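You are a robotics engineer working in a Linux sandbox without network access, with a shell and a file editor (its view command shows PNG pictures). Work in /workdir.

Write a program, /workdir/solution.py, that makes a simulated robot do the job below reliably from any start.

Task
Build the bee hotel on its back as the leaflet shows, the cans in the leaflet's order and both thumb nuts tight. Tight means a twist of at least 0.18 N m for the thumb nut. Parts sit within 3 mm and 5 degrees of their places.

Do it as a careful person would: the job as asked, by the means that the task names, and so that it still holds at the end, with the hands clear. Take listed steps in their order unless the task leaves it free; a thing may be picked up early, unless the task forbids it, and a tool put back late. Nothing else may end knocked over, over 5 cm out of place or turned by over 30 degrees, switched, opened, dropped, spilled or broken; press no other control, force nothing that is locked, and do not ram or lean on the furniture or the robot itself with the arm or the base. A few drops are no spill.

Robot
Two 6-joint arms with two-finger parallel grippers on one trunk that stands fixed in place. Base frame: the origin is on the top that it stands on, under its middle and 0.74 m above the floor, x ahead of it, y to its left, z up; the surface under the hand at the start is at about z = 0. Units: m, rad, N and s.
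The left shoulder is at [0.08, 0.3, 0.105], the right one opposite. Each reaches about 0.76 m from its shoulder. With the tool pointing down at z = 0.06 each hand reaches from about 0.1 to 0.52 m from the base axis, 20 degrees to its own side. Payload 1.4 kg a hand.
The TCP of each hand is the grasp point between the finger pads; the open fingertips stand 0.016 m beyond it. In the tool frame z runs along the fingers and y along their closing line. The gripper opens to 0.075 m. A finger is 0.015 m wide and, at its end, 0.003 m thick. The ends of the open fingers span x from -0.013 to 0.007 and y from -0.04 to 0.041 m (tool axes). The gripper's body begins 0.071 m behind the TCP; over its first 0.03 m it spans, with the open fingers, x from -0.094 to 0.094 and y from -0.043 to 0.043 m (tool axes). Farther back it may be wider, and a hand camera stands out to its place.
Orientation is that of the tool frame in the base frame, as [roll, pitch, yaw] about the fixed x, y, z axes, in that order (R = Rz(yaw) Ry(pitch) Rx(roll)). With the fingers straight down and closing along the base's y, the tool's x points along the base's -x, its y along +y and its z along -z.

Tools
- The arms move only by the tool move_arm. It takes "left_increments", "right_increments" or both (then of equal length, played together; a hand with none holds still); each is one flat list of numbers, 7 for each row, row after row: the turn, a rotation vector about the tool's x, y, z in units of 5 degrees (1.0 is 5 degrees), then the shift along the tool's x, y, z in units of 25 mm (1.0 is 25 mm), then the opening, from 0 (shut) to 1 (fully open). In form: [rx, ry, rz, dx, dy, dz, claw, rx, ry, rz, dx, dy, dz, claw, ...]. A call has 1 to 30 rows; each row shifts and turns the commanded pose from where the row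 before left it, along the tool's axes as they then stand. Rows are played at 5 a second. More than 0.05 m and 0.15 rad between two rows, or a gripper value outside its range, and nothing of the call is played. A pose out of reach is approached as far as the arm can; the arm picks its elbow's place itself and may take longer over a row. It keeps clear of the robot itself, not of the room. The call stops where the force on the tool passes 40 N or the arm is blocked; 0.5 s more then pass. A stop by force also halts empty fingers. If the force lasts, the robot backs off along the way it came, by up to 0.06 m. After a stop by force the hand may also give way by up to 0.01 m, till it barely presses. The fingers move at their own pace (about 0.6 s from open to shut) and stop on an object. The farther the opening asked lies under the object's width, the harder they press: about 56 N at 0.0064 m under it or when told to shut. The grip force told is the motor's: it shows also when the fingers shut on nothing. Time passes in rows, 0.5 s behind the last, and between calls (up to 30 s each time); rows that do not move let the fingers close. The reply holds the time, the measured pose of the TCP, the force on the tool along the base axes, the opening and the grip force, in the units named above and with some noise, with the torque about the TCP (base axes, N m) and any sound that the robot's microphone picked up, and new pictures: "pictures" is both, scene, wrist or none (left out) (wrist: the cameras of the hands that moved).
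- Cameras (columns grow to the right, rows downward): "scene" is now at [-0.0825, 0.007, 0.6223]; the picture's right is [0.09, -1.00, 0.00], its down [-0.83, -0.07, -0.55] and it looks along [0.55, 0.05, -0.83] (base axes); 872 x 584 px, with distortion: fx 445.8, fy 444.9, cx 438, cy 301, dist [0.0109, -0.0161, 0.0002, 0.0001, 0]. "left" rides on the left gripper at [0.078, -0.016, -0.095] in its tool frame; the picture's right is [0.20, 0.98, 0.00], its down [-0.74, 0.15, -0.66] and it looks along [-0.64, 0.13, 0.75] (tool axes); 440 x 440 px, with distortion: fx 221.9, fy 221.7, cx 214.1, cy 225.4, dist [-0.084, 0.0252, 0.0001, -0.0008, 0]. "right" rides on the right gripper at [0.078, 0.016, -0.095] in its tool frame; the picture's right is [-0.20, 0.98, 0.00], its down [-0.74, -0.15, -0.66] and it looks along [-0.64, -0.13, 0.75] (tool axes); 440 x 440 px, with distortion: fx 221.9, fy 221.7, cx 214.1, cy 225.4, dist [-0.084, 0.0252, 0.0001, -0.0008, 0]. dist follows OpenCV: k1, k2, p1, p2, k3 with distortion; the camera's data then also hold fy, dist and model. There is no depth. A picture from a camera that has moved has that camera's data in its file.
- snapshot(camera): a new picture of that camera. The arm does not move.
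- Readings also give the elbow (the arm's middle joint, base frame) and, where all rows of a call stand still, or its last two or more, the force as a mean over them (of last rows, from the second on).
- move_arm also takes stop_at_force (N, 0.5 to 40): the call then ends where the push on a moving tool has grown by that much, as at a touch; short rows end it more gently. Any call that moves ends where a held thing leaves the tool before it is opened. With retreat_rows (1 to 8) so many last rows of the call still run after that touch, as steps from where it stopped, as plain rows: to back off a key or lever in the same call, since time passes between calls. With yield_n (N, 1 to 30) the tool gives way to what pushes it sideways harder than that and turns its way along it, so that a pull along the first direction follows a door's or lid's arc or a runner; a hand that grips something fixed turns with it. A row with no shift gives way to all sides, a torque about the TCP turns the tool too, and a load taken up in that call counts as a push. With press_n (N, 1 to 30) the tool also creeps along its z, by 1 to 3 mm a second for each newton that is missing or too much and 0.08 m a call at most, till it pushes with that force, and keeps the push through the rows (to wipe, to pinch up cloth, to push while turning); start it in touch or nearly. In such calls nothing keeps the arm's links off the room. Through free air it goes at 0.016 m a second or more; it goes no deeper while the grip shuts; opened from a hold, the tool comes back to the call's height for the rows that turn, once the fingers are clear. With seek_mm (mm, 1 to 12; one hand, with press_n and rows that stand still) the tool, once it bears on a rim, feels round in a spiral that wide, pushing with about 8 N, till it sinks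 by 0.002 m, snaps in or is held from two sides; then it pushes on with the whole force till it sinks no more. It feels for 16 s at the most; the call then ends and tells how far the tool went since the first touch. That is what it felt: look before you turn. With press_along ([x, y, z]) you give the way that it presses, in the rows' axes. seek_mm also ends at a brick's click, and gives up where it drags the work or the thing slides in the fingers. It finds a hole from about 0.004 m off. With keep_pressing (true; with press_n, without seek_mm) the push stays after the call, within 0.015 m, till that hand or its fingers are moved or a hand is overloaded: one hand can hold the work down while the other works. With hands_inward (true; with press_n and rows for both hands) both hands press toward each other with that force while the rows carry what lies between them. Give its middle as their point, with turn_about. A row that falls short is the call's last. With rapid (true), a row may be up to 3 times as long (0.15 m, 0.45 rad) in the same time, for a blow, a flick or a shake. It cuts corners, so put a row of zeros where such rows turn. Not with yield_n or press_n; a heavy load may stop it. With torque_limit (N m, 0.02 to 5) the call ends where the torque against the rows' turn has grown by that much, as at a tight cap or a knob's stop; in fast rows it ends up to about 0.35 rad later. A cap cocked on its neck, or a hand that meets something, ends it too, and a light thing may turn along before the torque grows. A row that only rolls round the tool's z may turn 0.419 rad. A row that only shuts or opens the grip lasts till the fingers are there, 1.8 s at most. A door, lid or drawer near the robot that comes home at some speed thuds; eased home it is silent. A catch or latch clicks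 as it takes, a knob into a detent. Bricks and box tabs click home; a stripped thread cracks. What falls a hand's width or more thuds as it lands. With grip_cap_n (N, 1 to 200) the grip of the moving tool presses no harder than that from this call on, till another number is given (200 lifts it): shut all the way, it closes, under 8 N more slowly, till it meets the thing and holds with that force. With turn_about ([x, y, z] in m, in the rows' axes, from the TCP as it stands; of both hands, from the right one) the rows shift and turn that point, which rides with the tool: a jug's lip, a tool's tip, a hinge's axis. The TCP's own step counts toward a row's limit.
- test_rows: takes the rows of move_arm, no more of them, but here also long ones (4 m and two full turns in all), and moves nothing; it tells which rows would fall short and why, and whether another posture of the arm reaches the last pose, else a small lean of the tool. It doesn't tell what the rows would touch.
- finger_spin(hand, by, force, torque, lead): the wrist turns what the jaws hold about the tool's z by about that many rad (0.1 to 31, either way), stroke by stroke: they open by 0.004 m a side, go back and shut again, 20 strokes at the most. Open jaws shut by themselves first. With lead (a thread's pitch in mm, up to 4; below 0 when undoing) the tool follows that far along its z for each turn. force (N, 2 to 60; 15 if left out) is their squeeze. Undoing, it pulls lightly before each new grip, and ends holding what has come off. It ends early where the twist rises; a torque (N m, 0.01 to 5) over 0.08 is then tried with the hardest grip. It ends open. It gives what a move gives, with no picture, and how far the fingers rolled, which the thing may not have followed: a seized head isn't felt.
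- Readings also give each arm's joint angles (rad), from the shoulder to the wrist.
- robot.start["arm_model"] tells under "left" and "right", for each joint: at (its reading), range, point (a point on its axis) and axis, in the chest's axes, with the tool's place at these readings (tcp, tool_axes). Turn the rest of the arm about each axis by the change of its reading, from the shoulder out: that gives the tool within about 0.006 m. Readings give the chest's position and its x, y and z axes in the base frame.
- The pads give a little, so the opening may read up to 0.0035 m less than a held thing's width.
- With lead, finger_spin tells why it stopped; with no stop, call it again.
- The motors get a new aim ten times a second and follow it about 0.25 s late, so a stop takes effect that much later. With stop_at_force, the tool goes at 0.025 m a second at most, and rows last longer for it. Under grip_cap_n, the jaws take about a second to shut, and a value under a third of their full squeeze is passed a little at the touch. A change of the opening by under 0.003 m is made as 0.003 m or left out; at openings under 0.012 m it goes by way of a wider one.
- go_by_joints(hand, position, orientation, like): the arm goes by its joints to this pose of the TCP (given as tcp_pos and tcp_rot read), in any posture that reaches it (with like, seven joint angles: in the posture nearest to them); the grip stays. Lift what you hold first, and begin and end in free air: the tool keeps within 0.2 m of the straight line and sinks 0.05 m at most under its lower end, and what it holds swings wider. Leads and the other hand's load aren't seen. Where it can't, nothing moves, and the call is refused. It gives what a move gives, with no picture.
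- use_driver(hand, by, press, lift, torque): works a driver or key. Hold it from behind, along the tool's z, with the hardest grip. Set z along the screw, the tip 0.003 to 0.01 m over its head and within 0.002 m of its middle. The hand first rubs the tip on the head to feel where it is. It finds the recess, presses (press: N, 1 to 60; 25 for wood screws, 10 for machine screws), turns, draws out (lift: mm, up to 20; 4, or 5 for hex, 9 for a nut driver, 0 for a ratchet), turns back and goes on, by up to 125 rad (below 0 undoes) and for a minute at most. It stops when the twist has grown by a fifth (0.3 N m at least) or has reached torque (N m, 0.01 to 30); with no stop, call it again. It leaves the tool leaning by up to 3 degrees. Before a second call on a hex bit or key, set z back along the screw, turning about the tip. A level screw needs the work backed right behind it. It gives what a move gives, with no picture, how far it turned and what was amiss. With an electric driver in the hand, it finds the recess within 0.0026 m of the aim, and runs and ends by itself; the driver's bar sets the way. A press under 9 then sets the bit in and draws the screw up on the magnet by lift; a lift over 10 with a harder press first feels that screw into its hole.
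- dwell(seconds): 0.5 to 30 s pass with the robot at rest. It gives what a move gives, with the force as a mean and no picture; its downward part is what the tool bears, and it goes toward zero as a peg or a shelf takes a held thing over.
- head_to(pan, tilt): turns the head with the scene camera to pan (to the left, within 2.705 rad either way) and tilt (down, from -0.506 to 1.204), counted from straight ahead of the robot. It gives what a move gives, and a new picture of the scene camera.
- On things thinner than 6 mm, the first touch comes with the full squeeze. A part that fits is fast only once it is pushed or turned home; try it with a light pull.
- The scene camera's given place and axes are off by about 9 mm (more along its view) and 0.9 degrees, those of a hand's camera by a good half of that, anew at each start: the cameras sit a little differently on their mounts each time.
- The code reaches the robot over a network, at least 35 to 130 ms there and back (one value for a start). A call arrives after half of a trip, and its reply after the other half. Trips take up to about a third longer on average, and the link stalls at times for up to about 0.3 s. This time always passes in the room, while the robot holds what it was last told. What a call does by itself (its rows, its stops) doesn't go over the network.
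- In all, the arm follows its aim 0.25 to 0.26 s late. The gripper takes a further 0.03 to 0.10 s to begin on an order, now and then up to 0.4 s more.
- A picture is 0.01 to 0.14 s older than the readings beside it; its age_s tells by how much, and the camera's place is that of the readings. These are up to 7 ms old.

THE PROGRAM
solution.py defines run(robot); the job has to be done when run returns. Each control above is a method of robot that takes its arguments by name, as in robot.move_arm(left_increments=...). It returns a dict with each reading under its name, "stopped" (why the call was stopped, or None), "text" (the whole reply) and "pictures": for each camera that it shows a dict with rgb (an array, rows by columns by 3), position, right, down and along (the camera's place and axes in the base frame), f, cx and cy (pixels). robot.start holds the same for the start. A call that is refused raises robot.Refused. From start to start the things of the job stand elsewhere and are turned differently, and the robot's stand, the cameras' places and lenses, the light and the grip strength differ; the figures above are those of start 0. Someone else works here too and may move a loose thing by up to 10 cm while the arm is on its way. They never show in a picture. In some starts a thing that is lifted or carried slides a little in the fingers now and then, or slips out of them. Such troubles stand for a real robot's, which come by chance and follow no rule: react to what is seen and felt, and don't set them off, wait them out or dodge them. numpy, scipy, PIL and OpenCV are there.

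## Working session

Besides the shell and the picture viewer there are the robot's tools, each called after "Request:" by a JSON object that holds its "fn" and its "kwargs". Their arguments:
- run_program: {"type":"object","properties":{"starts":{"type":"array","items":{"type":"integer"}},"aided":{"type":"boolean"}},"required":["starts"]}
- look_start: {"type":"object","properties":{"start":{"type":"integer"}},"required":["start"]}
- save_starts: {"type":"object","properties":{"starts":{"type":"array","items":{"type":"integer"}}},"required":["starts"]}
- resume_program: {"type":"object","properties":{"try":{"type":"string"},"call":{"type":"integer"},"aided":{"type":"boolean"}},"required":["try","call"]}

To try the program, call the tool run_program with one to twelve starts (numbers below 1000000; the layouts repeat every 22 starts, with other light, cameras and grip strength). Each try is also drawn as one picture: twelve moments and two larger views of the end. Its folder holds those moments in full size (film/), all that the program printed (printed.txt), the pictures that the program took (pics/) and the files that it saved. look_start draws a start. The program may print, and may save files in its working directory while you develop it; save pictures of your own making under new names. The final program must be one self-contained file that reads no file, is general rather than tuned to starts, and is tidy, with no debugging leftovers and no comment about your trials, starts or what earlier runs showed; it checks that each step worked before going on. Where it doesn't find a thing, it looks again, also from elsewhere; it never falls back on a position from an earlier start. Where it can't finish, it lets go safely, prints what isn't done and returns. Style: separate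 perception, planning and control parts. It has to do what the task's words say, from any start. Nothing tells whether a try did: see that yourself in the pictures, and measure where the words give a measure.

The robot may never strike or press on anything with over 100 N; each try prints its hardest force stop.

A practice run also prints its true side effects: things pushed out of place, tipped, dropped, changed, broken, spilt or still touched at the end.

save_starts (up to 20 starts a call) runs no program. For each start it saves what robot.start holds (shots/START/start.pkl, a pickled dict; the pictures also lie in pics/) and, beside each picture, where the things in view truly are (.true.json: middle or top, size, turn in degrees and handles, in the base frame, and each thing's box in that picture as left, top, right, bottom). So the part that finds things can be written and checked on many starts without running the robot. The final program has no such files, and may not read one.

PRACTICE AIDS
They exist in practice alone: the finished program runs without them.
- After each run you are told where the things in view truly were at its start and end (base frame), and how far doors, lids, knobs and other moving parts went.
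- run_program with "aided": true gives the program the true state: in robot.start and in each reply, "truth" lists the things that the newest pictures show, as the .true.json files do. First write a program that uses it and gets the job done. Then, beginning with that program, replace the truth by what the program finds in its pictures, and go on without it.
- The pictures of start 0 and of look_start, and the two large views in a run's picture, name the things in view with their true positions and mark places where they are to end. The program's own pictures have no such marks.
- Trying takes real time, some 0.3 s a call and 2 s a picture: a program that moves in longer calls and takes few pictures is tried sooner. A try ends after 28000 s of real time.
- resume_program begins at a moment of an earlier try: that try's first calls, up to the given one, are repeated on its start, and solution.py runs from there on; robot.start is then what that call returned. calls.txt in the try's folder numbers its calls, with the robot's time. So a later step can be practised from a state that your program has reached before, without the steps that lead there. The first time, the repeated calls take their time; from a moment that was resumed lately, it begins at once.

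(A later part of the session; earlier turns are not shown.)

View /workdir/runs/052_start101/film.png

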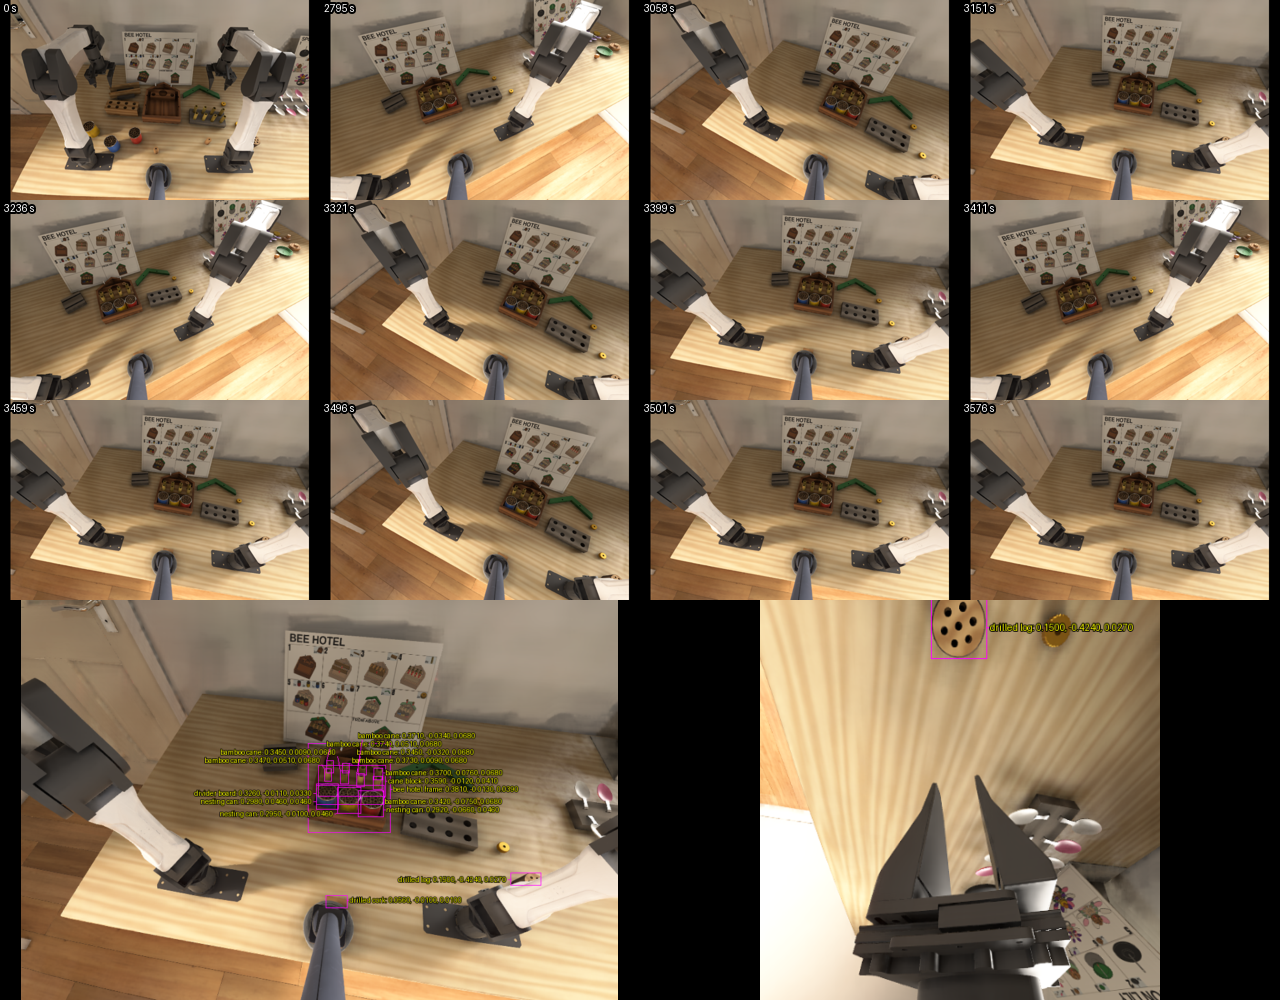

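```bash
cd /workdir && cat src/j_skills.py
```

```text
# ======================================================================================
# Control: looking, picking, placing and screwing
# ======================================================================================

class Hands:
    """The skills from which the job is put together."""

    GENTLE_GRIP = 20    # N, for a part that sits askew or near an edge of the pads

    def __init__(self, robot):
        self.world = World(robot.start)
        note("world", self.world)  #dev
        self.link = Link(robot, self.world)
        self.planner = Planner(self.world)
        self.arms = {hand: Arm(self.link, hand, robot.start) for hand in HANDS}
        self.dice = np.random.default_rng(0)

    def holder(self):
        return next((hand for hand in HANDS if self.world.tools[hand].held), None)

    def check(self, hand, reply):
        """Raises a setback if the held part has gone, or the hand has met something."""
        tool = self.world.tools[hand]
        if (part := tool.held) and tool.opening < 0.7 * tool.gap - 1:
            self.world.lose(part)
            raise Setback(f"the {part.kind.name} has slipped out")
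        if reply["stopped"]:
            raise Setback(f"the {hand} hand was stopped: {reply['stopped']}")

    def go(self, hand, goal):
        arm, start = self.arms[hand], self.world.tools[hand].joints()
        self.check(hand, arm.travel(self.planner.route(Room(self.world), hand, goal)))
        if np.abs(arm.tool.joints() - goal).max() > 0.15:
            self.check(hand, arm.travel(self.planner.route(Room(self.world), hand, start)))
            raise Setback(f"the {hand} arm does not get there that way")

    def park(self, hand):
        goal = self.planner.parked(hand)
        if np.abs(goal - self.world.tools[hand].joints()).max() > 0.1:
            self.go(hand, goal)

    def rise(self, hand, height, way=UP):
        """Lifts the hand along a straight line, leaning it only where the arm is too short."""
        arm, pivot = self.arms[hand], self.planner.lowest_point(hand)
        start = arm.tool.pose()
        steps = np.linspace(0, height, 2 + int(height / 10))[1:]
        path = [self.planner.reachable(hand, shifted(start, step * way), pivot) for step in steps]
        arm.touching = False
        return arm.follow([joints for joints in path if joints is not None] or [arm.tool.joints()])

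    def approach(self, hand, pose, opening=None):
        self.park(other_hand(hand))
        goal = self.planner.reachable(hand, pose, self.planner.lowest_point(hand))
        if goal is None:
            raise Setback(f"the {hand} hand cannot get there")
        if opening is not None and abs(opening - self.arms[hand].opening) > 1:
            self.arms[hand].set_fingers(opening)
        self.go(hand, goal)

    def visit(self, hand, point, roll=0.0, steep=False):
        """Brings a hand's camera over a place; gives whether that hand has got there."""
        goal = self.planner.viewpoint(Room(self.world), hand, np.asarray(point, float), roll, steep)
        if goal is None:
            return False
        try:
            self.park(other_hand(hand))
            self.go(hand, goal)
        except Setback as setback:
            print(f"Leaving out a view: {setback}.")
            return False
        return True

    def look(self, camera, things):
        """Takes a picture. Gives, for each of the things, whether it is where it is believed."""
        seen = self.world.see_all(self.link.picture(camera), things)
        return [seen[thing] for thing in things]

    def glance(self):
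        """Checks the table with the head camera, and finds what has been moved."""
        view = self.link.picture("scene")
        for thing, seen in self.world.see_all(view).items():
            if seen is False and thing.kind is not LEAFLET:
                self.world.find_again(view, thing, 130)

    def look_for(self, hand, thing):
        """Searches round the place where a thing has been, with the hand's camera and then with the head's."""
        world = self.world
        if thing.has_fallen and thing in world.things:
            world.lose(thing)       # it may lie another way up
        elif not any(world.find_again(self.link.picture(camera), thing, 130) for camera in (hand, "scene")):
            self.park(hand)
            found = world.find_again(self.link.picture("scene"), thing, 200)
            if not found and thing.kind.width and thing in world.things:
                world.lose(thing)
        raise Setback(f"the {thing.kind.name} has moved")

    def straddle(self, hand, part, grip, way=UP):
        """Brings the open fingers down on both sides of a part."""
        arm, kind = self.arms[hand], part.kind
        tips, opening = pads_on(kind), approach_opening(kind)

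        def above(height):
            return shifted(part.pose() @ grip, height * way)

        def look():
            seen = self.look(hand, part.lineage())
            note("pick", kind.name, hand, seen, part.pose(), "pitch", (math.pi - lean_of(grip)) / DEG)  #dev
            if not any(seen):
                self.look_for(hand, part.lineage()[0])

        self.approach(hand, above(kind.depth + 25), opening)
        look()
        if self.planner.costs(Room(self.world), hand, above(2.5)[None], opening - 2, 8 * way)[0] == np.inf:
            raise Setback(f"there is no room round the {kind.name}")
        arm.settle(above(kind.depth + 6), tips, 0.15 * (opening - kind.width))
        look()
        self.check(hand, arm.line(above(4)))
        arm.settle(above(0), tips, 1.2, 3)
        sideways, upward = arm.miss(above(0), tips)
        if upward > 0.35 * kind.depth or (arm.barred and sideways > 2.5):
            raise Setback(f"the fingers do not get down beside the {kind.name}")

    def pinch(self, hand, part, force):
        arm, kind = self.arms[hand], part.kind
        arm.set_fingers(0, grip_cap_n=force)
        width = arm.tool.opening
        note("width", width)  #dev
        if not -4 < width - kind.width < 2:
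            arm.set_fingers(approach_opening(kind))
            if width < 0.3 * kind.width:
                self.world.lose(part)
            raise Setback(f"the fingers have missed the {kind.name}")

    def pick(self, move):
        hand, part, grip = move.hand, move.part, move.grip
        sunk, lineage = Room(self.world, [part]).headroom(part.kind, part.pose(), 1), part.lineage()
        way = self.planner.way_out(part.pose() @ grip, sunk)
        self.straddle(hand, part, grip, way)
        self.pinch(hand, part, self.GENTLE_GRIP if move.makeshift else FULL_GRIP)
        self.world.grasp(hand, part)
        self.check(hand, self.rise(hand, sunk + 14, way))
        self.look(hand, lineage)
        note("held", inverse(part.local))  #dev

    def rake(self, part, hand, path):
        """Draws a part along with the shut fingers."""
        arm, before = self.arms[hand], part.pose()[:3, 3]
        self.approach(hand, shifted(path[0], 35 * UP), 0)
        self.look(hand, [part])
        path = shifted(path, part.pose()[:3, 3] - before)
        arm.settle(shifted(path[0], 15 * UP), FINGERTIP * UP[None], 1.0)
        self.check(hand, arm.line(path[0], 4.0))
        self.check(hand, arm.follow(arm.tool.joints_for(path)[0]))
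        self.check(hand, self.rise(hand, 40))

    def lay_down(self, hand):
        """Lowers the held part straight down till something bears it, and lets go."""
        arm = self.arms[hand]
        for _ in range(int(arm.tool.pose()[2, 3] / 5)):
            if not arm.touching:
                arm.nudge(shifted(arm.tool.pose(), -5 * UP), free=False)
        arm.set_fingers(release_opening(arm.tool.gap))
        self.world.release(hand, None)
        self.rise(hand, 50)


class Placing:
    """Brings the part that a hand holds into a seat."""

    ATTEMPTS = 7

    def __init__(self, hands, hand, seat):
        self.hands, self.world, self.hand, self.seat = hands, hands.world, hand, seat
        self.arm = hands.arms[hand]
        self.part, room = self.arm.tool.held, Room(self.world)
        self.kind = self.part.kind
        self.twist = hands.planner.turn_at(room, hand, seat)[0]
        self.clear = max(room.headroom(self.kind, seat.pose(), 6), seat.depth)
        self.anchors = seat.owner.lineage() if seat.owner else []
        self.offset = np.eye(4)

    def above(self, height, yaw=0.0):
        """The tool's pose that holds the part so high over its seat."""
        return self.seat.pose() @ self.offset @ level_pose(0, 0, height, yaw) @ self.twist @ inverse(self.part.local)

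    def heights(self):
        """Of the corners of the part's foot, over its seat."""
        return apply(inverse(self.seat.pose()) @ self.part.pose(), self.kind.foot)[:, 2]

    def foot(self):
        """In the tool's axes."""
        return apply(self.part.local, self.kind.foot)

    def aim(self, height, tolerance, tries=3):
        return self.arm.settle(self.above(height), self.foot(), tolerance, tries)

    def step_to(self, height, yaw=0.0):
        self.hands.check(self.hand, self.arm.nudge(self.above(height, yaw), free=False))

    def look(self):
        self.world.belief.loosen(self.part.span, 0.004 * self.part.leeway())
        *seen, _ = self.hands.look(self.hand, [*self.anchors, self.part])
        if False in seen and True not in seen:
            self.hands.rise(self.hand, max(5, self.clear + 15 - self.heights().min()))
            self.hands.look_for(self.hand, self.anchors[0])

    def arrive(self):
        note("place", self.kind.name, self.seat.pose(), "clear", self.clear)  #dev
        self.hands.approach(self.hand, self.above(self.clear + 16))
        self.look()
        if self.hands.planner.turn_at(Room(self.world), self.hand, self.seat)[1] == np.inf:
            raise Setback(f"the {self.kind.name} does not go in with this grip")
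        self.aim(self.clear + 10, 1.5, 4)
        if self.clear > self.seat.depth + 4 and not self.arm.touching:
            self.look()
            self.hands.check(self.hand, self.arm.line(self.above(self.seat.depth + 10)))

    def line_up(self):
        """Holds the part just over the rim."""
        for _ in range(2):
            self.look()
            if self.aim(self.seat.depth + 3.5, 0.3 + 0.35 * self.kind.lead_in):
                return
        if self.seat.owner and self.arm.miss(self.above(0), self.foot())[0] > 3 + self.kind.lead_in:
            raise Setback(f"the {self.kind.name} cannot be lined up with its seat")

    def lower(self):
        """Goes down in steps for as long as the part slides in; gives whether it has got home."""
        rim = aim = self.seat.depth
        for step in (4.5, 5.5, 10, 11, 11, 11, 5, 5):
            height = self.heights().max()
            inside = height < rim - 4
            if not rim or height < 3.5 or height - aim > (10 if inside else 6.5) or (self.arm.touching and not inside):
                break
            aim = max(aim - step, min(0, aim - 3))
            self.step_to(aim)
            if self.kind.period and step < 5:
                self.look()
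            note("  enter", self.arm.miss(self.above(0), apply(self.part.local, self.kind.foot))[0], self.heights().max() - aim)  #dev
        return self.heights().max() < 6

    def back_out(self):
        """Lifts the part off whatever stopped it, and learns from the height at which that was."""
        heights, rim = self.heights(), self.seat.depth
        note("  blocked", heights.min() - rim, heights.max() - rim)  #dev
        if self.seat.owner and self.arm.touching and 1 < heights.min() - rim < 9:
            self.world.touch(self.part, self.seat.owner, self.kind.foot[heights.argmin()], self.seat.local[2, 3] + rim)
        self.hands.check(self.hand, self.hands.rise(self.hand, max(4, rim + 8 - self.heights().min())))
        self.world.belief.loosen(self.part.span, 0.1 * self.part.leeway())
        self.hands.look("scene", [self.part])

    def insert(self):
        for attempt in range(self.ATTEMPTS):
            scatter = self.hands.dice.normal(size=3) * self.kind.lead_in * min(0.25 * attempt, 0.8)
            self.offset = level_pose(*scatter[:2], 0, scatter[2] / 100)
            self.line_up()
            if self.lower():
                return
            self.back_out()
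        raise Setback(f"the {self.kind.name} does not go in")

    def set_down(self):
        """Goes on down till the seat bears the part; without a push if that could slide it off its place."""
        if self.kind.roomy and self.seat.owner:
            self.look()
            self.aim(2.0, 0.8, 2)
            self.aim(0.6, 0.6)
        for push in () if self.kind.roomy and self.seat.owner else (2, 4.5, 7):
            if not self.arm.touching:
                self.step_to(-push)
        note("  down", self.heights().min(), self.heights().max())  #dev

    def let_go(self):
        self.arm.nudge(shifted(self.arm.tool.pose(), 0.3 * UP), free=False)
        self.arm.set_fingers(release_opening(self.arm.tool.gap))
        self.world.release(self.hand, self.seat.owner)
        if lean_of(self.seat.local) > DEG:
            self.world.enter(self.kind, level_pose(*self.seat.local[:2, 3], 0, yaw_of(self.part.local)), self.part)
        elif not self.seat.owner:
            self.world.settle(self.part)
        towers = self.kind.height > 100     # over the hand, which then has to back off along its fingers
        way = -self.arm.tool.pose()[:3, 2] if towers else UP
        self.hands.check(self.hand, self.hands.rise(self.hand, self.kind.depth + 18, way))

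    def sits_right(self):
        seen = self.hands.look(self.hand, [*self.anchors, self.part])
        note("placed", seen, twist_between(self.seat.pose() @ self.twist, self.part.pose()) / np.r_[DEG, DEG, DEG, 1, 1, 1])  #dev
        offsets = apply(self.part.pose(), self.kind.foot) - apply(self.seat.pose() @ self.twist, self.kind.foot)
        return seen[-1] is not False and np.abs(offsets).max() < 5.0

    def verify(self):
        """Looks at the part in its seat; if that leaves a doubt, again from two other sides."""
        for roll in (None, 0.9, -0.9):
            if roll:
                self.world.belief.loosen(self.part.span, self.part.leeway())
                self.hands.visit(self.hand, self.part.top(), roll)
            if self.sits_right() or not self.seat.owner:
                break
        else:
            raise Setback(f"the {self.kind.name} does not sit right")
        if self.seat.owner:
            self.world.settle(self.part, self.seat.local @ self.twist)
            self.seat.part, self.part.fitted = self.part, True

    def run(self):
        self.arrive()
        self.insert()
        self.set_down()
        self.let_go()
        self.verify()


class Threading(Placing):
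    """Sets a nut on its stud and turns it till the thread has caught."""

    ATTEMPTS = 3

    def back_out(self):
        """A nut that has met the stud off its middle may have tilted between the fingers."""
        super().back_out()
        self.world.belief.loosen(self.part.span, self.part.at_pinch(spread((0.1, 6, 0.1), 0.1)))

    def lower(self):
        for aim in (0, -2.5, -4.5):
            if not self.arm.touching:
                self.step_to(aim)
        height, twist = self.heights().max(), self.kind.twist
        note("  nut on", height, self.arm.miss(self.above(0), apply(self.part.local, self.kind.foot))[0])  #dev
        if not -3 < height < THREAD_MOUTH + 1.5:
            return False
        turning = np.array([self.above(height - 3, -twist * share) for share in np.linspace(0.2, 1, 5)])
        self.hands.check(self.hand, self.arm.follow(self.arm.tool.joints_for(turning)[0]))
        height = self.heights().max()
        self.step_to(height + 6.5, -twist)
        note("  nut pull", height, self.heights().max() - height)  #dev
        if self.heights().max() > height + 2.5:
            return False
        self.twist = level_pose(0, 0, 0, -twist) @ self.twist
        return True

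    def set_down(self):
        self.step_to(self.heights().max() - 1)


class Screwing:
    """Runs a nut that has caught its thread down the stud, stroke by stroke, and tightens it."""

    LIGHT_GRIP = 11         # N; the fingers slip before they can overtighten
    AIMED_TORQUE = 0.45     # N m as read, well beyond what the wrist's friction and the reading's scatter add
    LEAST_TORQUE = 0.33     # N m as read, enough where the hardest grip slips

    def __init__(self, hands, seat, widest):
        self.hands, self.world, self.seat, self.nut = hands, hands.world, seat, seat.part
        self.hand, self.grip, self.first, self.last = hands.planner.sweep(self.nut, widest)
        self.arm, self.heading = hands.arms[self.hand], self.first
        note("nut sweep", self.hand, (math.pi - lean_of(self.grip)) / DEG, (self.first - self.last) / DEG)  #dev

    def pose(self, heading):
        return level_pose(*self.nut.pose()[:3, 3], heading) @ self.grip

    def height(self):
        """Of the nut over the roof."""
        return self.nut.local[2, 3] - ROOF_THICKNESS

    def look(self):
        return self.hands.look(self.hand, self.nut.lineage())

    def swing(self, heading):
        """Turns the hand about the stud; gives the twist that the wrist feels then."""
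        headings = np.linspace(self.heading, heading, 2 + int(abs(heading - self.heading) / 0.13))[1:]
        reply = self.arm.follow(self.arm.tool.joints_for(np.array([self.pose(each) for each in headings]))[0])
        self.hands.check(self.hand, reply)
        self.heading, fingers = heading, self.arm.tool.pose()[:3, 2]
        return np.dot(reply[f"{self.hand}_torque"], fingers) / fingers[2]

    def take_hold(self, force):
        """Goes back to where a stroke begins, and grips the nut there."""
        if self.heading != self.first:
            self.arm.set_fingers(approach_opening(NUT) - 2)
            self.look()
            self.swing(self.first)
            if not any(self.look()):
                raise Setback("the thumb nut is not where it was")
            self.arm.settle(self.pose(self.first), pads_on(NUT), 1.0, 2)
        self.hands.pinch(self.hand, self.nut, force)

    def run_down(self):
        turns = max((THREAD + 0.6) / THREAD_PITCH - self.seat.turns, (self.height() - 1.5) / THREAD_PITCH)
        stroke = (self.first - self.last) / (2 * math.pi)
        for _ in range(math.ceil(turns / stroke)):
            self.take_hold(self.LIGHT_GRIP)
            self.swing(self.last)
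            self.seat.turns += stroke
            self.world.sink(self.nut, min(THREAD_PITCH * stroke, max(self.height(), 0)))
            note("  nut stroke", self.height(), 0.0)  #dev

    def tighten(self):
        """Turns on in small steps with the hardest grip; gives the twist once it has risen far enough, else None."""
        torques = [0.0]
        for _ in range(math.ceil(3 * math.pi / (self.first - self.last))):
            self.take_hold(FULL_GRIP)
            while self.heading > self.last:
                torques.append(self.swing(max(self.last, self.heading - (2.5 if torques[-1] > 0.17 else 8) * DEG)))
                note("  nut torque", torques[-1])  #dev
                if torques[-1] > self.AIMED_TORQUE or sum(torque > self.LEAST_TORQUE for torque in torques) > 7:
                    return max(torques)
        return None

    def run(self):
        hands = self.hands
        try:
            hands.straddle(self.hand, self.nut, inverse(self.nut.pose()) @ self.pose(self.first))
            self.run_down()
            twist = self.tighten()
        finally:
            self.arm.set_fingers(approach_opening(NUT) - 2, grip_cap_n=FULL_GRIP)
        hands.check(self.hand, hands.rise(self.hand, 30))
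        self.world.belief.loosen(self.nut.span, spread(0.01, (0.01, 0.01, 1.5)))
        self.look()
        note("nut done", twist, self.height())  #dev
        if not twist or self.height() > 3.0:
            raise Setback("the thumb nut is not tight on the roof")
        self.seat.tight = True
        print(f"A thumb nut is tight: the wrist has felt {twist:.2f} N m.")
```

```bash
cd /workdir && cat devrun.py lg.py mkres.py mont.py; cat src/i_control.py
```

```text
"""Development harness: runs src/ with logging."""
import glob,os,sys,time,pickle,traceback
import numpy as np, cv2
cv2.setNumThreads(1)
np.set_printoptions(precision=2,suppress=True,linewidth=220)
G={}
class Log:
    def __init__(s): s.f=None; s.calls=0; s.clock=0; s.t0=time.time(); s.view=None; s.im=None; s.n=0; s.world=None; s.tag=''; s.record=[]
    def w(s,*a):
        if s.f is None: s.f=open('log.txt','a')
        print('%4d %6.1f'%(s.calls,s.clock),*a,file=s.f,flush=True)
    def canvas(s,view):
        if view is not s.view:
            s.flush(); s.view=view; s.n+=1; s.name='ov/%03d_%s%s.jpg'%(s.calls,s.tag,view.camera); s.s=2 if view.camera!='scene' else 1.5
            s.im=cv2.resize((255*(view.rgb[:,:,::-1]/255.)**.75).astype(np.uint8),None,fx=s.s,fy=s.s,interpolation=cv2.INTER_CUBIC)
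            if os.path.exists(s.name): s.im=cv2.imread(s.name)
        return s.im
    def flush(s):
        if s.im is not None: os.makedirs('ov',exist_ok=True); cv2.imwrite(s.name,s.im,[1,88]); s.im=None; s.view=None
    def dots(s,view,shape,pose,col,bl=()):
        im=s.canvas(view); o=G['Outline'](view,shape,pose,list(bl))
        for p in view.project(G['apply'](pose,o.points)): cv2.circle(im,tuple(np.round(((p+.5)*s.s-.5)*16).astype(int).tolist()),12,col,-1,cv2.LINE_AA,4)
L=Log()
def tw(t): return '[%s | %s]'%(' '.join('%.2f'%x for x in np.degrees(t[:3])),' '.join('%.1f'%x for x in t[3:]))
def ps(P): return '(%.1f %.1f %.1f y%.1f l%.1f)'%(*P[:3,3],np.degrees(G['yaw_of'](P)),np.degrees(G['lean_of'](P)))
def note(what,*a):
    if isinstance(what,G['Thing']):
        view,fit,exp=a[:3]
        if fit is None: return L.w('   see',what.kind.name,None,*a[3:])
        L.w('   see',view.camera,what.kind.name,'%.2f s%.0f n%d'%(fit.score,fit.surprise,fit.count),tw(G['twist_between'](exp,fit.pose)),*a[3:])
        L.dots(view,what.kind.shape,fit.pose,(0,255,0) if fit.score>=.85*what.kind.least[1] else (0,0,255),L.world.blockers(view.camera,[what]))
    elif what=='fingers':
        view,fit=a; L.w('   fingers',view.camera,fit and '%.2f s%.0f'%(fit.score,fit.surprise))
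        if fit: L.dots(view,G['finger_shape'](view.camera,L.world.tools[view.camera].opening),fit.pose,(255,255,0))
    elif what=='sightings':
        if a[2]: L.w('   sightings',a[0].camera,a[1].name,' '.join('%.2f/%.2f@%d,%d'%(x.colour,x.fit.score,*x.pose[:2,3]) for x in sorted(a[2],key=lambda x:-x.merit)[:3]))
    elif what=='trace':
        L.w('  trace',len(a[0]),*['%s %.2f/%.2f %s'%(x.kind.name.split()[-1],x.colour,x.fit.score,ps(x.pose)) for x in a[1][:3]])
        os.makedirs('tr',exist_ok=True); save((L.world,[(s.view.camera,{'rgb':s.view.rgb,**{k:v for k,v in s.view.__dict__.items() if k in('size','focal','centre','lens','read_pose','table_tint')}},s.to_camera,s.blockers) for s in a[0]]),'tr/%d.pkl'%L.calls)
        for i,s in enumerate(a[0] if a[1] else []):
            L.tag='t%d'%i; L.dots(s.view,a[1][0].kind.shape,s.to_camera@a[1][0].pose,(255,0,255),s.blockers); L.flush()
        L.tag=''
    elif what=='adopt':
        L.w('  adopt',a[1].kind.name,ps(a[1].pose()),'merit %.2f'%a[2].merit); L.dots(a[0],a[1].kind.shape,a[2].fit.pose,(255,0,255))
    elif what=='call':
        name,args,r=a; L.calls+=1; L.clock=r.get('clock',L.clock); L.flush()
        L.record.append((name,args,{k:v for k,v in r.items() if k not in('pictures','text')}))
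        if name not in('snapshot',):
            h=args.get('hand') or ('left' if 'left_increments' in args else 'right' if 'right_increments' in args else None)
            short={k:(len(v)//7 if 'increments' in k else v) for k,v in args.items()}
            odd={k:v for k,v in r.items() if not any(x in k for x in('tcp_','contact_force','_torque','gripper_','joint angles','elbow','mean force','chest','head pan','joints allow','pictures','text','clock','truth')) and v is not None}
            if odd or name not in('move_arm','go_by_joints') or (len(short)>1 and name=='move_arm'): L.w('  call',name,short,odd,*([r[h+'_contact_force'],r[h+'_torque'],r[h+'_gripper_width']] if h and h+'_torque' in r else []))
        L.last=r
    elif what=='follow':
        arm=a[0]; L.w('     mv',arm.hand[0],'d',np.degrees(a[1]),'err',np.degrees(a[2]),'bias',np.degrees(arm.bias),'F',L.last.get(arm.hand+'_contact_force'))
    elif what=='settle': L.w('    settle %.2f %.2f'%a[1:])
    elif what=='order': L.w('  order',a[1])
    elif what=='world': L.world=a[0]
    elif what=='checkpoint': checkpoint(*a)
    else: L.w(what,*[ps(x) if isinstance(x,np.ndarray) and x.shape==(4,4) else ('%.2f'%x if isinstance(x,float) else np.array(x) if isinstance(x,tuple) else x) for x in a])
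def kinds(m): return {k.name:k for k in [*m.ON_THE_TABLE,m.DIVIDER,m.CANE,*[k for f in getattr(m,"FALLEN",{}).values() for k in f]]}
def save(obj,name,robot=None):
    m=sys.modules['devsrc']
    class P(pickle.Pickler):
        def persistent_id(s,o):
            if isinstance(o,m.Kind): return o.name
            if robot is not None and o is robot: return 'robot'
            if isinstance(o,m.View): return 'view'
    P(open(name,'wb')).dump(obj)
def restore(name,robot=None):
    m=sys.modules['devsrc']; K=kinds(m)
    class U(pickle.Unpickler):
        def persistent_load(s,i): return robot if i=='robot' else K.get(i)
    return U(open(name,'rb')).load()
def checkpoint(job):
    os.makedirs('cp',exist_ok=True); save(job,'cp/%d.pkl'%L.calls,job.link.robot); L.w('checkpoint')
def resume(robot,run,call):
    job=restore('/workdir/runs/%s/cp/%d.pkl'%(run,call),robot); L.world=job.world; L.calls=call; return job
def load(path=None):
    G['note']=note; G['__name__']='devsrc'
    import types; m=types.ModuleType('devsrc'); sys.modules['devsrc']=m
    src=''.join(open(f).read() for f in sorted(glob.glob('/workdir/src/*.py')))
    if path: src=open(path).read()
    open('all.py','w').write(src); m.note=note
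    exec(compile(src,os.path.abspath('all.py'),'exec'),m.__dict__); G.update(m.__dict__); return m
def finish():
    L.flush(); pickle.dump(L.record,open('record.pkl','wb')); print('calls',L.calls,'clock',L.clock,'real %.0f'%(time.time()-L.t0),'cpu %.0f'%time.process_time())
def droppy(m,chance,seed=0,most=99):
    "lets go of parts during their carry, to practise the recovery; chance: kind name -> probability"
    rng=np.random.default_rng(seed); arrive,follow=m.Placing.arrive,m.Arm.follow; st={'armed':False,'n':0}
    def arr(s):
        st['armed']=bool(s.seat.owner) and st['n']<most and rng.random()<chance.get(s.kind.name,0)*(0.15 if s.part.has_fallen else 1)
        try: arrive(s)
        finally: st['armed']=False
    def fol(s,path):
        if not(st['armed'] and s.tool.held and len(path)>3): return follow(s,path)
        st['armed']=False; st['n']+=1; k=int(rng.integers(1,min(len(path)-1,14))); poses=s.tool.linkage.forward(s.commands_for(np.array(path[:k+2]))[0]); rows=[]
        for i,pose in enumerate(poses):
            parts=m.math.ceil(max(1e-9,*np.linalg.norm(m.twist_between(s.command,pose).reshape(2,3),axis=1)/(0.14,45)))
            for left in range(parts,0,-1):
                step=m.twist_between(s.command,pose)/left; s.command=m.twisted(s.command,step)
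                rows+=[*(step[:3]/(5*m.DEG)),*(step[3:]/25),0 if i<k else min(1,(s.tool.held.kind.width+8)/75)]
        r=s.link.call('move_arm',**{s.hand+'_increments':[float(x) for x in rows[:210]]})[0]; s.command=m.read_pose(r,s.hand) if r['stopped'] or len(rows)>210 else s.command
        L.w('SETBACK dropped on purpose',s.tool.held.kind.name,ps(s.tool.held.pose())); s.link.call('dwell',seconds=1.0)
        return s.set_fingers(0)
    m.Placing.arrive,m.Arm.follow=arr,fol
"python3 lg.py run [from to [regex]] [-v|-s]: compact log"
import sys,re
run=sys.argv[1]; a=[x for x in sys.argv[2:] if not x.startswith('-')]; lo,hi=(int(a[0]),int(a[1])) if a else (0,1e9); pat=a[2] if len(a)>2 else None
out=[]
for l in open(f'/workdir/runs/{run}/log.txt'):
    try: n=int(l.split()[0])
    except: continue
    if not lo<=n<=hi: continue
    t=l[12:].strip()
    if '-s' in sys.argv:
        if re.match('plan |trace|cans|adopt|SETBACK|blocked|down|placed|survey|refused|call|nut',t):
            t=re.sub(r'\s+',' ',t).replace('[ ','[')
            if t.startswith('plan') : out.append('\n%d '%n+t[5:].replace(' direct',''))
            elif t.startswith('adopt') and n<60: pass
            elif t.startswith('blocked'): out.append('B'+'/'.join('%.1f'%float(x) for x in t.split()[1:]))
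            elif t.startswith('down'): out.append('D%.1f'%float(t.split()[-1]))
            elif t.startswith('placed'):
                s=re.findall(r'True|False|None',t); v=[float(x) for x in t[t.rindex('[')+1:-1].split()]
                out.append(''.join(x[0] for x in s)+('' if max(map(abs,v))<2.5 else str([round(x,1) for x in v]).replace(',','')))
            elif t.startswith('call'):
                if 'out of reach' in t: out.append('OOR')
                elif "'stopped'" in t: out.append('STOP(%s)'%t[t.index("'stopped'")+11:][:70])
                elif 'sound' in t or 'heard' in t: out.append(t[:160])
            elif t.startswith('refused'): out.append('ref')
            elif t.startswith('nut stroke'): out.append('%.1f/%02.0f'%(float(t.split()[2]),100*float(t.split()[3])))
            elif t.startswith('nut torque'): out.append('%02.0f'%(100*float(t.split()[2])))
            elif t.startswith('nut sweep'): out.append('\n%d '%n+t[4:])
            else: out.append(t[:200].replace('nut ','') if t.startswith('nut') else t[:200])
    elif '-v' in sys.argv or not re.match('see |mv |sightings|fingers|checkpoint|route',t) or (pat and re.search(pat,t)): out.append('\n%d %s'%(n,re.sub(r'\s+',' ',t)[:170]))
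o=' '.join(out)
if '-q' in sys.argv: o='\n'.join(x for x in o.split('\n') if not re.fullmatch(r'\d+ [a-z ]+ [\d\.]+ D-?[0-2]\.\d T+ ?',x))
print(o)
"python3 mkres.py RUN CALL [python code run before build]: writes a solution.py that resumes a checkpoint"
import sys
open('/workdir/solution.py','w').write('''import sys; sys.path.insert(0,'/workdir')
import devrun, traceback, numpy as np
def run(robot):
    m=devrun.load(); L=devrun.L
    try:
        job=devrun.resume(robot,%r,%s); w=job.world; job.__dict__.setdefault('least_merit',-0.05); job.planner.failed=[]
        %s
        try: job.build()
        except m.Stuck as e: print('stuck',L.calls,e)
        job.withdraw(); print(job.left_to_do())
    except Exception: print(traceback.format_exc(-3,False)[-700:])
    devrun.finish()
'''%(sys.argv[1],sys.argv[2],sys.argv[3] if len(sys.argv)>3 else 'pass'))
import sys,cv2,numpy as np
def mont(ims,cols,out,scale=1,labels=None):
    r=[]
    for i,im in enumerate(ims):
        if isinstance(im,str):
            lab=im.split('/')[-1][:-4]; im=cv2.imread(im)
        else: lab=labels[i] if labels else str(i)
        if scale!=1: im=cv2.resize(im,None,fx=scale,fy=scale,interpolation=cv2.INTER_CUBIC if scale>1 else cv2.INTER_AREA)
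        im=im.copy(); cv2.putText(im,lab,(4,16),0,0.55,(255,0,255),1,cv2.LINE_AA); r.append(im)
    h=max(i.shape[0] for i in r);w=max(i.shape[1] for i in r)
    r=[cv2.copyMakeBorder(i,0,h-i.shape[0],0,w-i.shape[1],0) for i in r]
    while len(r)%cols: r.append(r[0]*0)
    cv2.imwrite(out,np.vstack([np.hstack(r[i:i+cols]) for i in range(0,len(r),cols)]))
if __name__=='__main__': mont(sys.argv[4:],int(sys.argv[2]),sys.argv[1],float(sys.argv[3]))


# ======================================================================================
# Control: moving the soft arms to where they are truly wanted
# ======================================================================================

class Link:
    """Passes calls to the robot, and their replies to the world."""

    def __init__(self, robot, world):
        self.robot, self.world = robot, world

    def call(self, name, **arguments):
        reply = getattr(self.robot, name)(**arguments)
        note("call", name, arguments, reply)  #dev
        return reply, self.world.take(reply)

    def picture(self, camera):
        view = self.call("snapshot", camera=camera)[1][camera]
        if not self.world.is_at_rest(view):
            self.call("dwell", seconds=1.0)
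            view = self.call("snapshot", camera=camera)[1][camera]
        return view

    def turn_head(self, pan, tilt):
        self.call("head_to", pan=pan, tilt=tilt)
        return self.picture("scene")


class Arm:
    """One arm. Its joints stick within a band round their command, so each command leads by that band."""

    FRICTION = np.array([0.31, 0.32, 0.66, 0.38, 0.44, 0.31]) * DEG
    RUBBING = np.array([0, 0.06, 0, 0, 0, 0]) * DEG                 # more friction per N m
    GIVE = np.array([0.2, 0.17, 0.23, 0.21, 0.24, 0.13]) * DEG      # steps this small need only part of the lead
    DROOP = np.array([0, 0.07, 0.14, 0.04, 0, 0]) * DEG
    SOFTNESS = np.array([0, 0.5, 0.5, 2, 2, 0]) * DEG               # per N m of a load

    def __init__(self, link, hand, start):
        self.link, self.hand, self.tool = link, hand, link.world.tools[hand]
        self.command, self.opening = read_pose(start, hand), FULL_OPENING
        self.bias, self.touching, self.barred = np.zeros(6), False, False

    def commands_for(self, path):
        """The joint commands that bring the arm through true joint postures, and the readings to expect."""
        tool, readings = self.tool, path - self.tool.error(path)
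        steps, lag = np.diff(np.vstack([tool.reading, readings]), axis=0), tool.lag
        for reading, step in zip(readings, steps):
            lag = np.clip(lag - 2 * step, -tool.BACKLASH, tool.BACKLASH)
            reading += tool.lag - lag
        steps = np.diff(np.vstack([tool.reading, readings]), axis=0)
        lead = (self.FRICTION + self.RUBBING * np.abs(tool.torques(path))) * np.tanh(steps / self.GIVE)
        commands = readings + lead + self.bias - self.DROOP - self.SOFTNESS * tool.torques(path, 0.0)
        return np.clip(commands, tool.linkage.low + 0.003, tool.linkage.high - 0.003), readings

    def learn(self, wanted):
        """Shifts later commands by some of what the last one fell short."""
        short = wanted - self.tool.reading
        gain = np.interp(np.abs(short), (0.3 * DEG, 0.8 * DEG), (0.08, 0.5))
        self.bias = np.clip(0.95 * self.bias + gain * short, -0.7 * DEG, 0.7 * DEG)

    def send(self, poses, **options):
        """Plays rows through commanded poses of the tool; gives the last reply."""
        rows = []
        for pose in poses:
            angle, distance = np.linalg.norm(twist_between(self.command, pose).reshape(2, 3), axis=1)
            for left in range(math.ceil(max(1e-9, angle / 0.14, distance / 45)), 0, -1):
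                step = twist_between(self.command, pose) / left
                rows.append([*(step[:3] / (5 * DEG)), *(step[3:] / 25), self.opening / FULL_OPENING])
                self.command = twisted(self.command, step)
        for first in range(0, len(rows), 30):
            flat = [float(value) for row in rows[first:first + 30] for value in row]
            reply = self.link.call("move_arm", **{f"{self.hand}_increments": flat}, **options)[0]
            self.barred = any("out of reach" in key for key in reply)
            if reply["stopped"] or self.barred:
                self.command = read_pose(reply, self.hand)
                break
        return reply

    def follow(self, path):
        """Goes through true joint postures, one a row."""
        return self.send(self.tool.linkage.forward(self.commands_for(np.array(path))[0]))

    def travel(self, postures):
        """Moves the joints from posture to posture, easing in and out of each."""
        path, here = [], self.tool.joints()
        for posture in postures:
            length = np.abs((posture - here) * (420, 350, 300, 220, 220, 200)).max()
            if length > 0.01:
                shares = np.linspace(0, 1, 2 + int(length / 32 + math.sqrt(length / 30)))[1:]
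                eased = 0.5 * shares + 0.5 * shares ** 2 * (3 - 2 * shares)
                path += [here + (posture - here) * share for share in eased]
            here = posture
        return self.follow(path or [here])

    def line(self, goal, step=8.0):
        """Moves the tool along a straight line to a true pose."""
        here = self.tool.pose()
        twist = twist_between(here, goal)
        count = math.ceil(max(np.linalg.norm(twist[3:]) / step, np.linalg.norm(twist[:3]) / 0.08, 1e-9))
        poses = np.array([twisted(here, twist * (index + 1) / count) for index in range(count)])
        return self.follow(self.tool.joints_for(poses)[0])

    def nudge(self, goal, free=True):
        """A short step to a true pose. It goes by the joints, which is the most exact way."""
        (command,), (reading,) = self.commands_for(self.tool.joints_for(goal[None])[0])
        pose = self.tool.linkage.forward(command)
        start = self.tool.reading  #dev
        try:
            reply = self.link.call("go_by_joints", hand=self.hand, position=(pose[:3, 3] / 1000).tolist(),
                                   orientation=Rotation.from_matrix(pose[:3, :3]).as_euler("xyz").tolist(),
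                                   like=np.insert(command, 2, 0).tolist())[0]
            self.command, self.barred = read_pose(reply, self.hand) if reply["stopped"] else pose, False
        except self.link.robot.Refused as refusal:
            note("refused", str(refusal))  #dev
            reply = self.send([pose])
        short = self.tool.pose()[2, 3] - goal[2, 3]
        self.touching = reply[f"{self.hand}_contact_force"][2] + 9.81 * self.tool.load() > 4 and short > 0.8
        if free and not (self.touching or self.barred or reply["stopped"]):
            self.learn(reading)
        note("follow", self, reading - start, reading - self.tool.reading)  #dev
        return reply

    def miss(self, goal, points):
        """How far the worst of some points of the tool lies sideways from where it should be, and how far above."""
        offsets = apply(self.tool.pose(), points) - apply(goal, points)
        return np.linalg.norm(offsets[:, :2], axis=1).max(), offsets[:, 2].mean()

    def settle(self, goal, points, tolerance, tries=4):
        """Nudges until the points lie within tolerance sideways or the tool touches; gives whether that came about."""
        for _ in range(tries):
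            self.nudge(goal)
            sideways, upward = self.miss(goal, points)
            note("settle", self, sideways, upward)  #dev
            if self.touching or (sideways < tolerance and abs(upward) < 1.2 + tolerance):
                return True
            if self.barred:
                break
        return False

    def set_fingers(self, opening, **options):
        self.opening = opening
        return self.send([self.command] * 2, **options)
```

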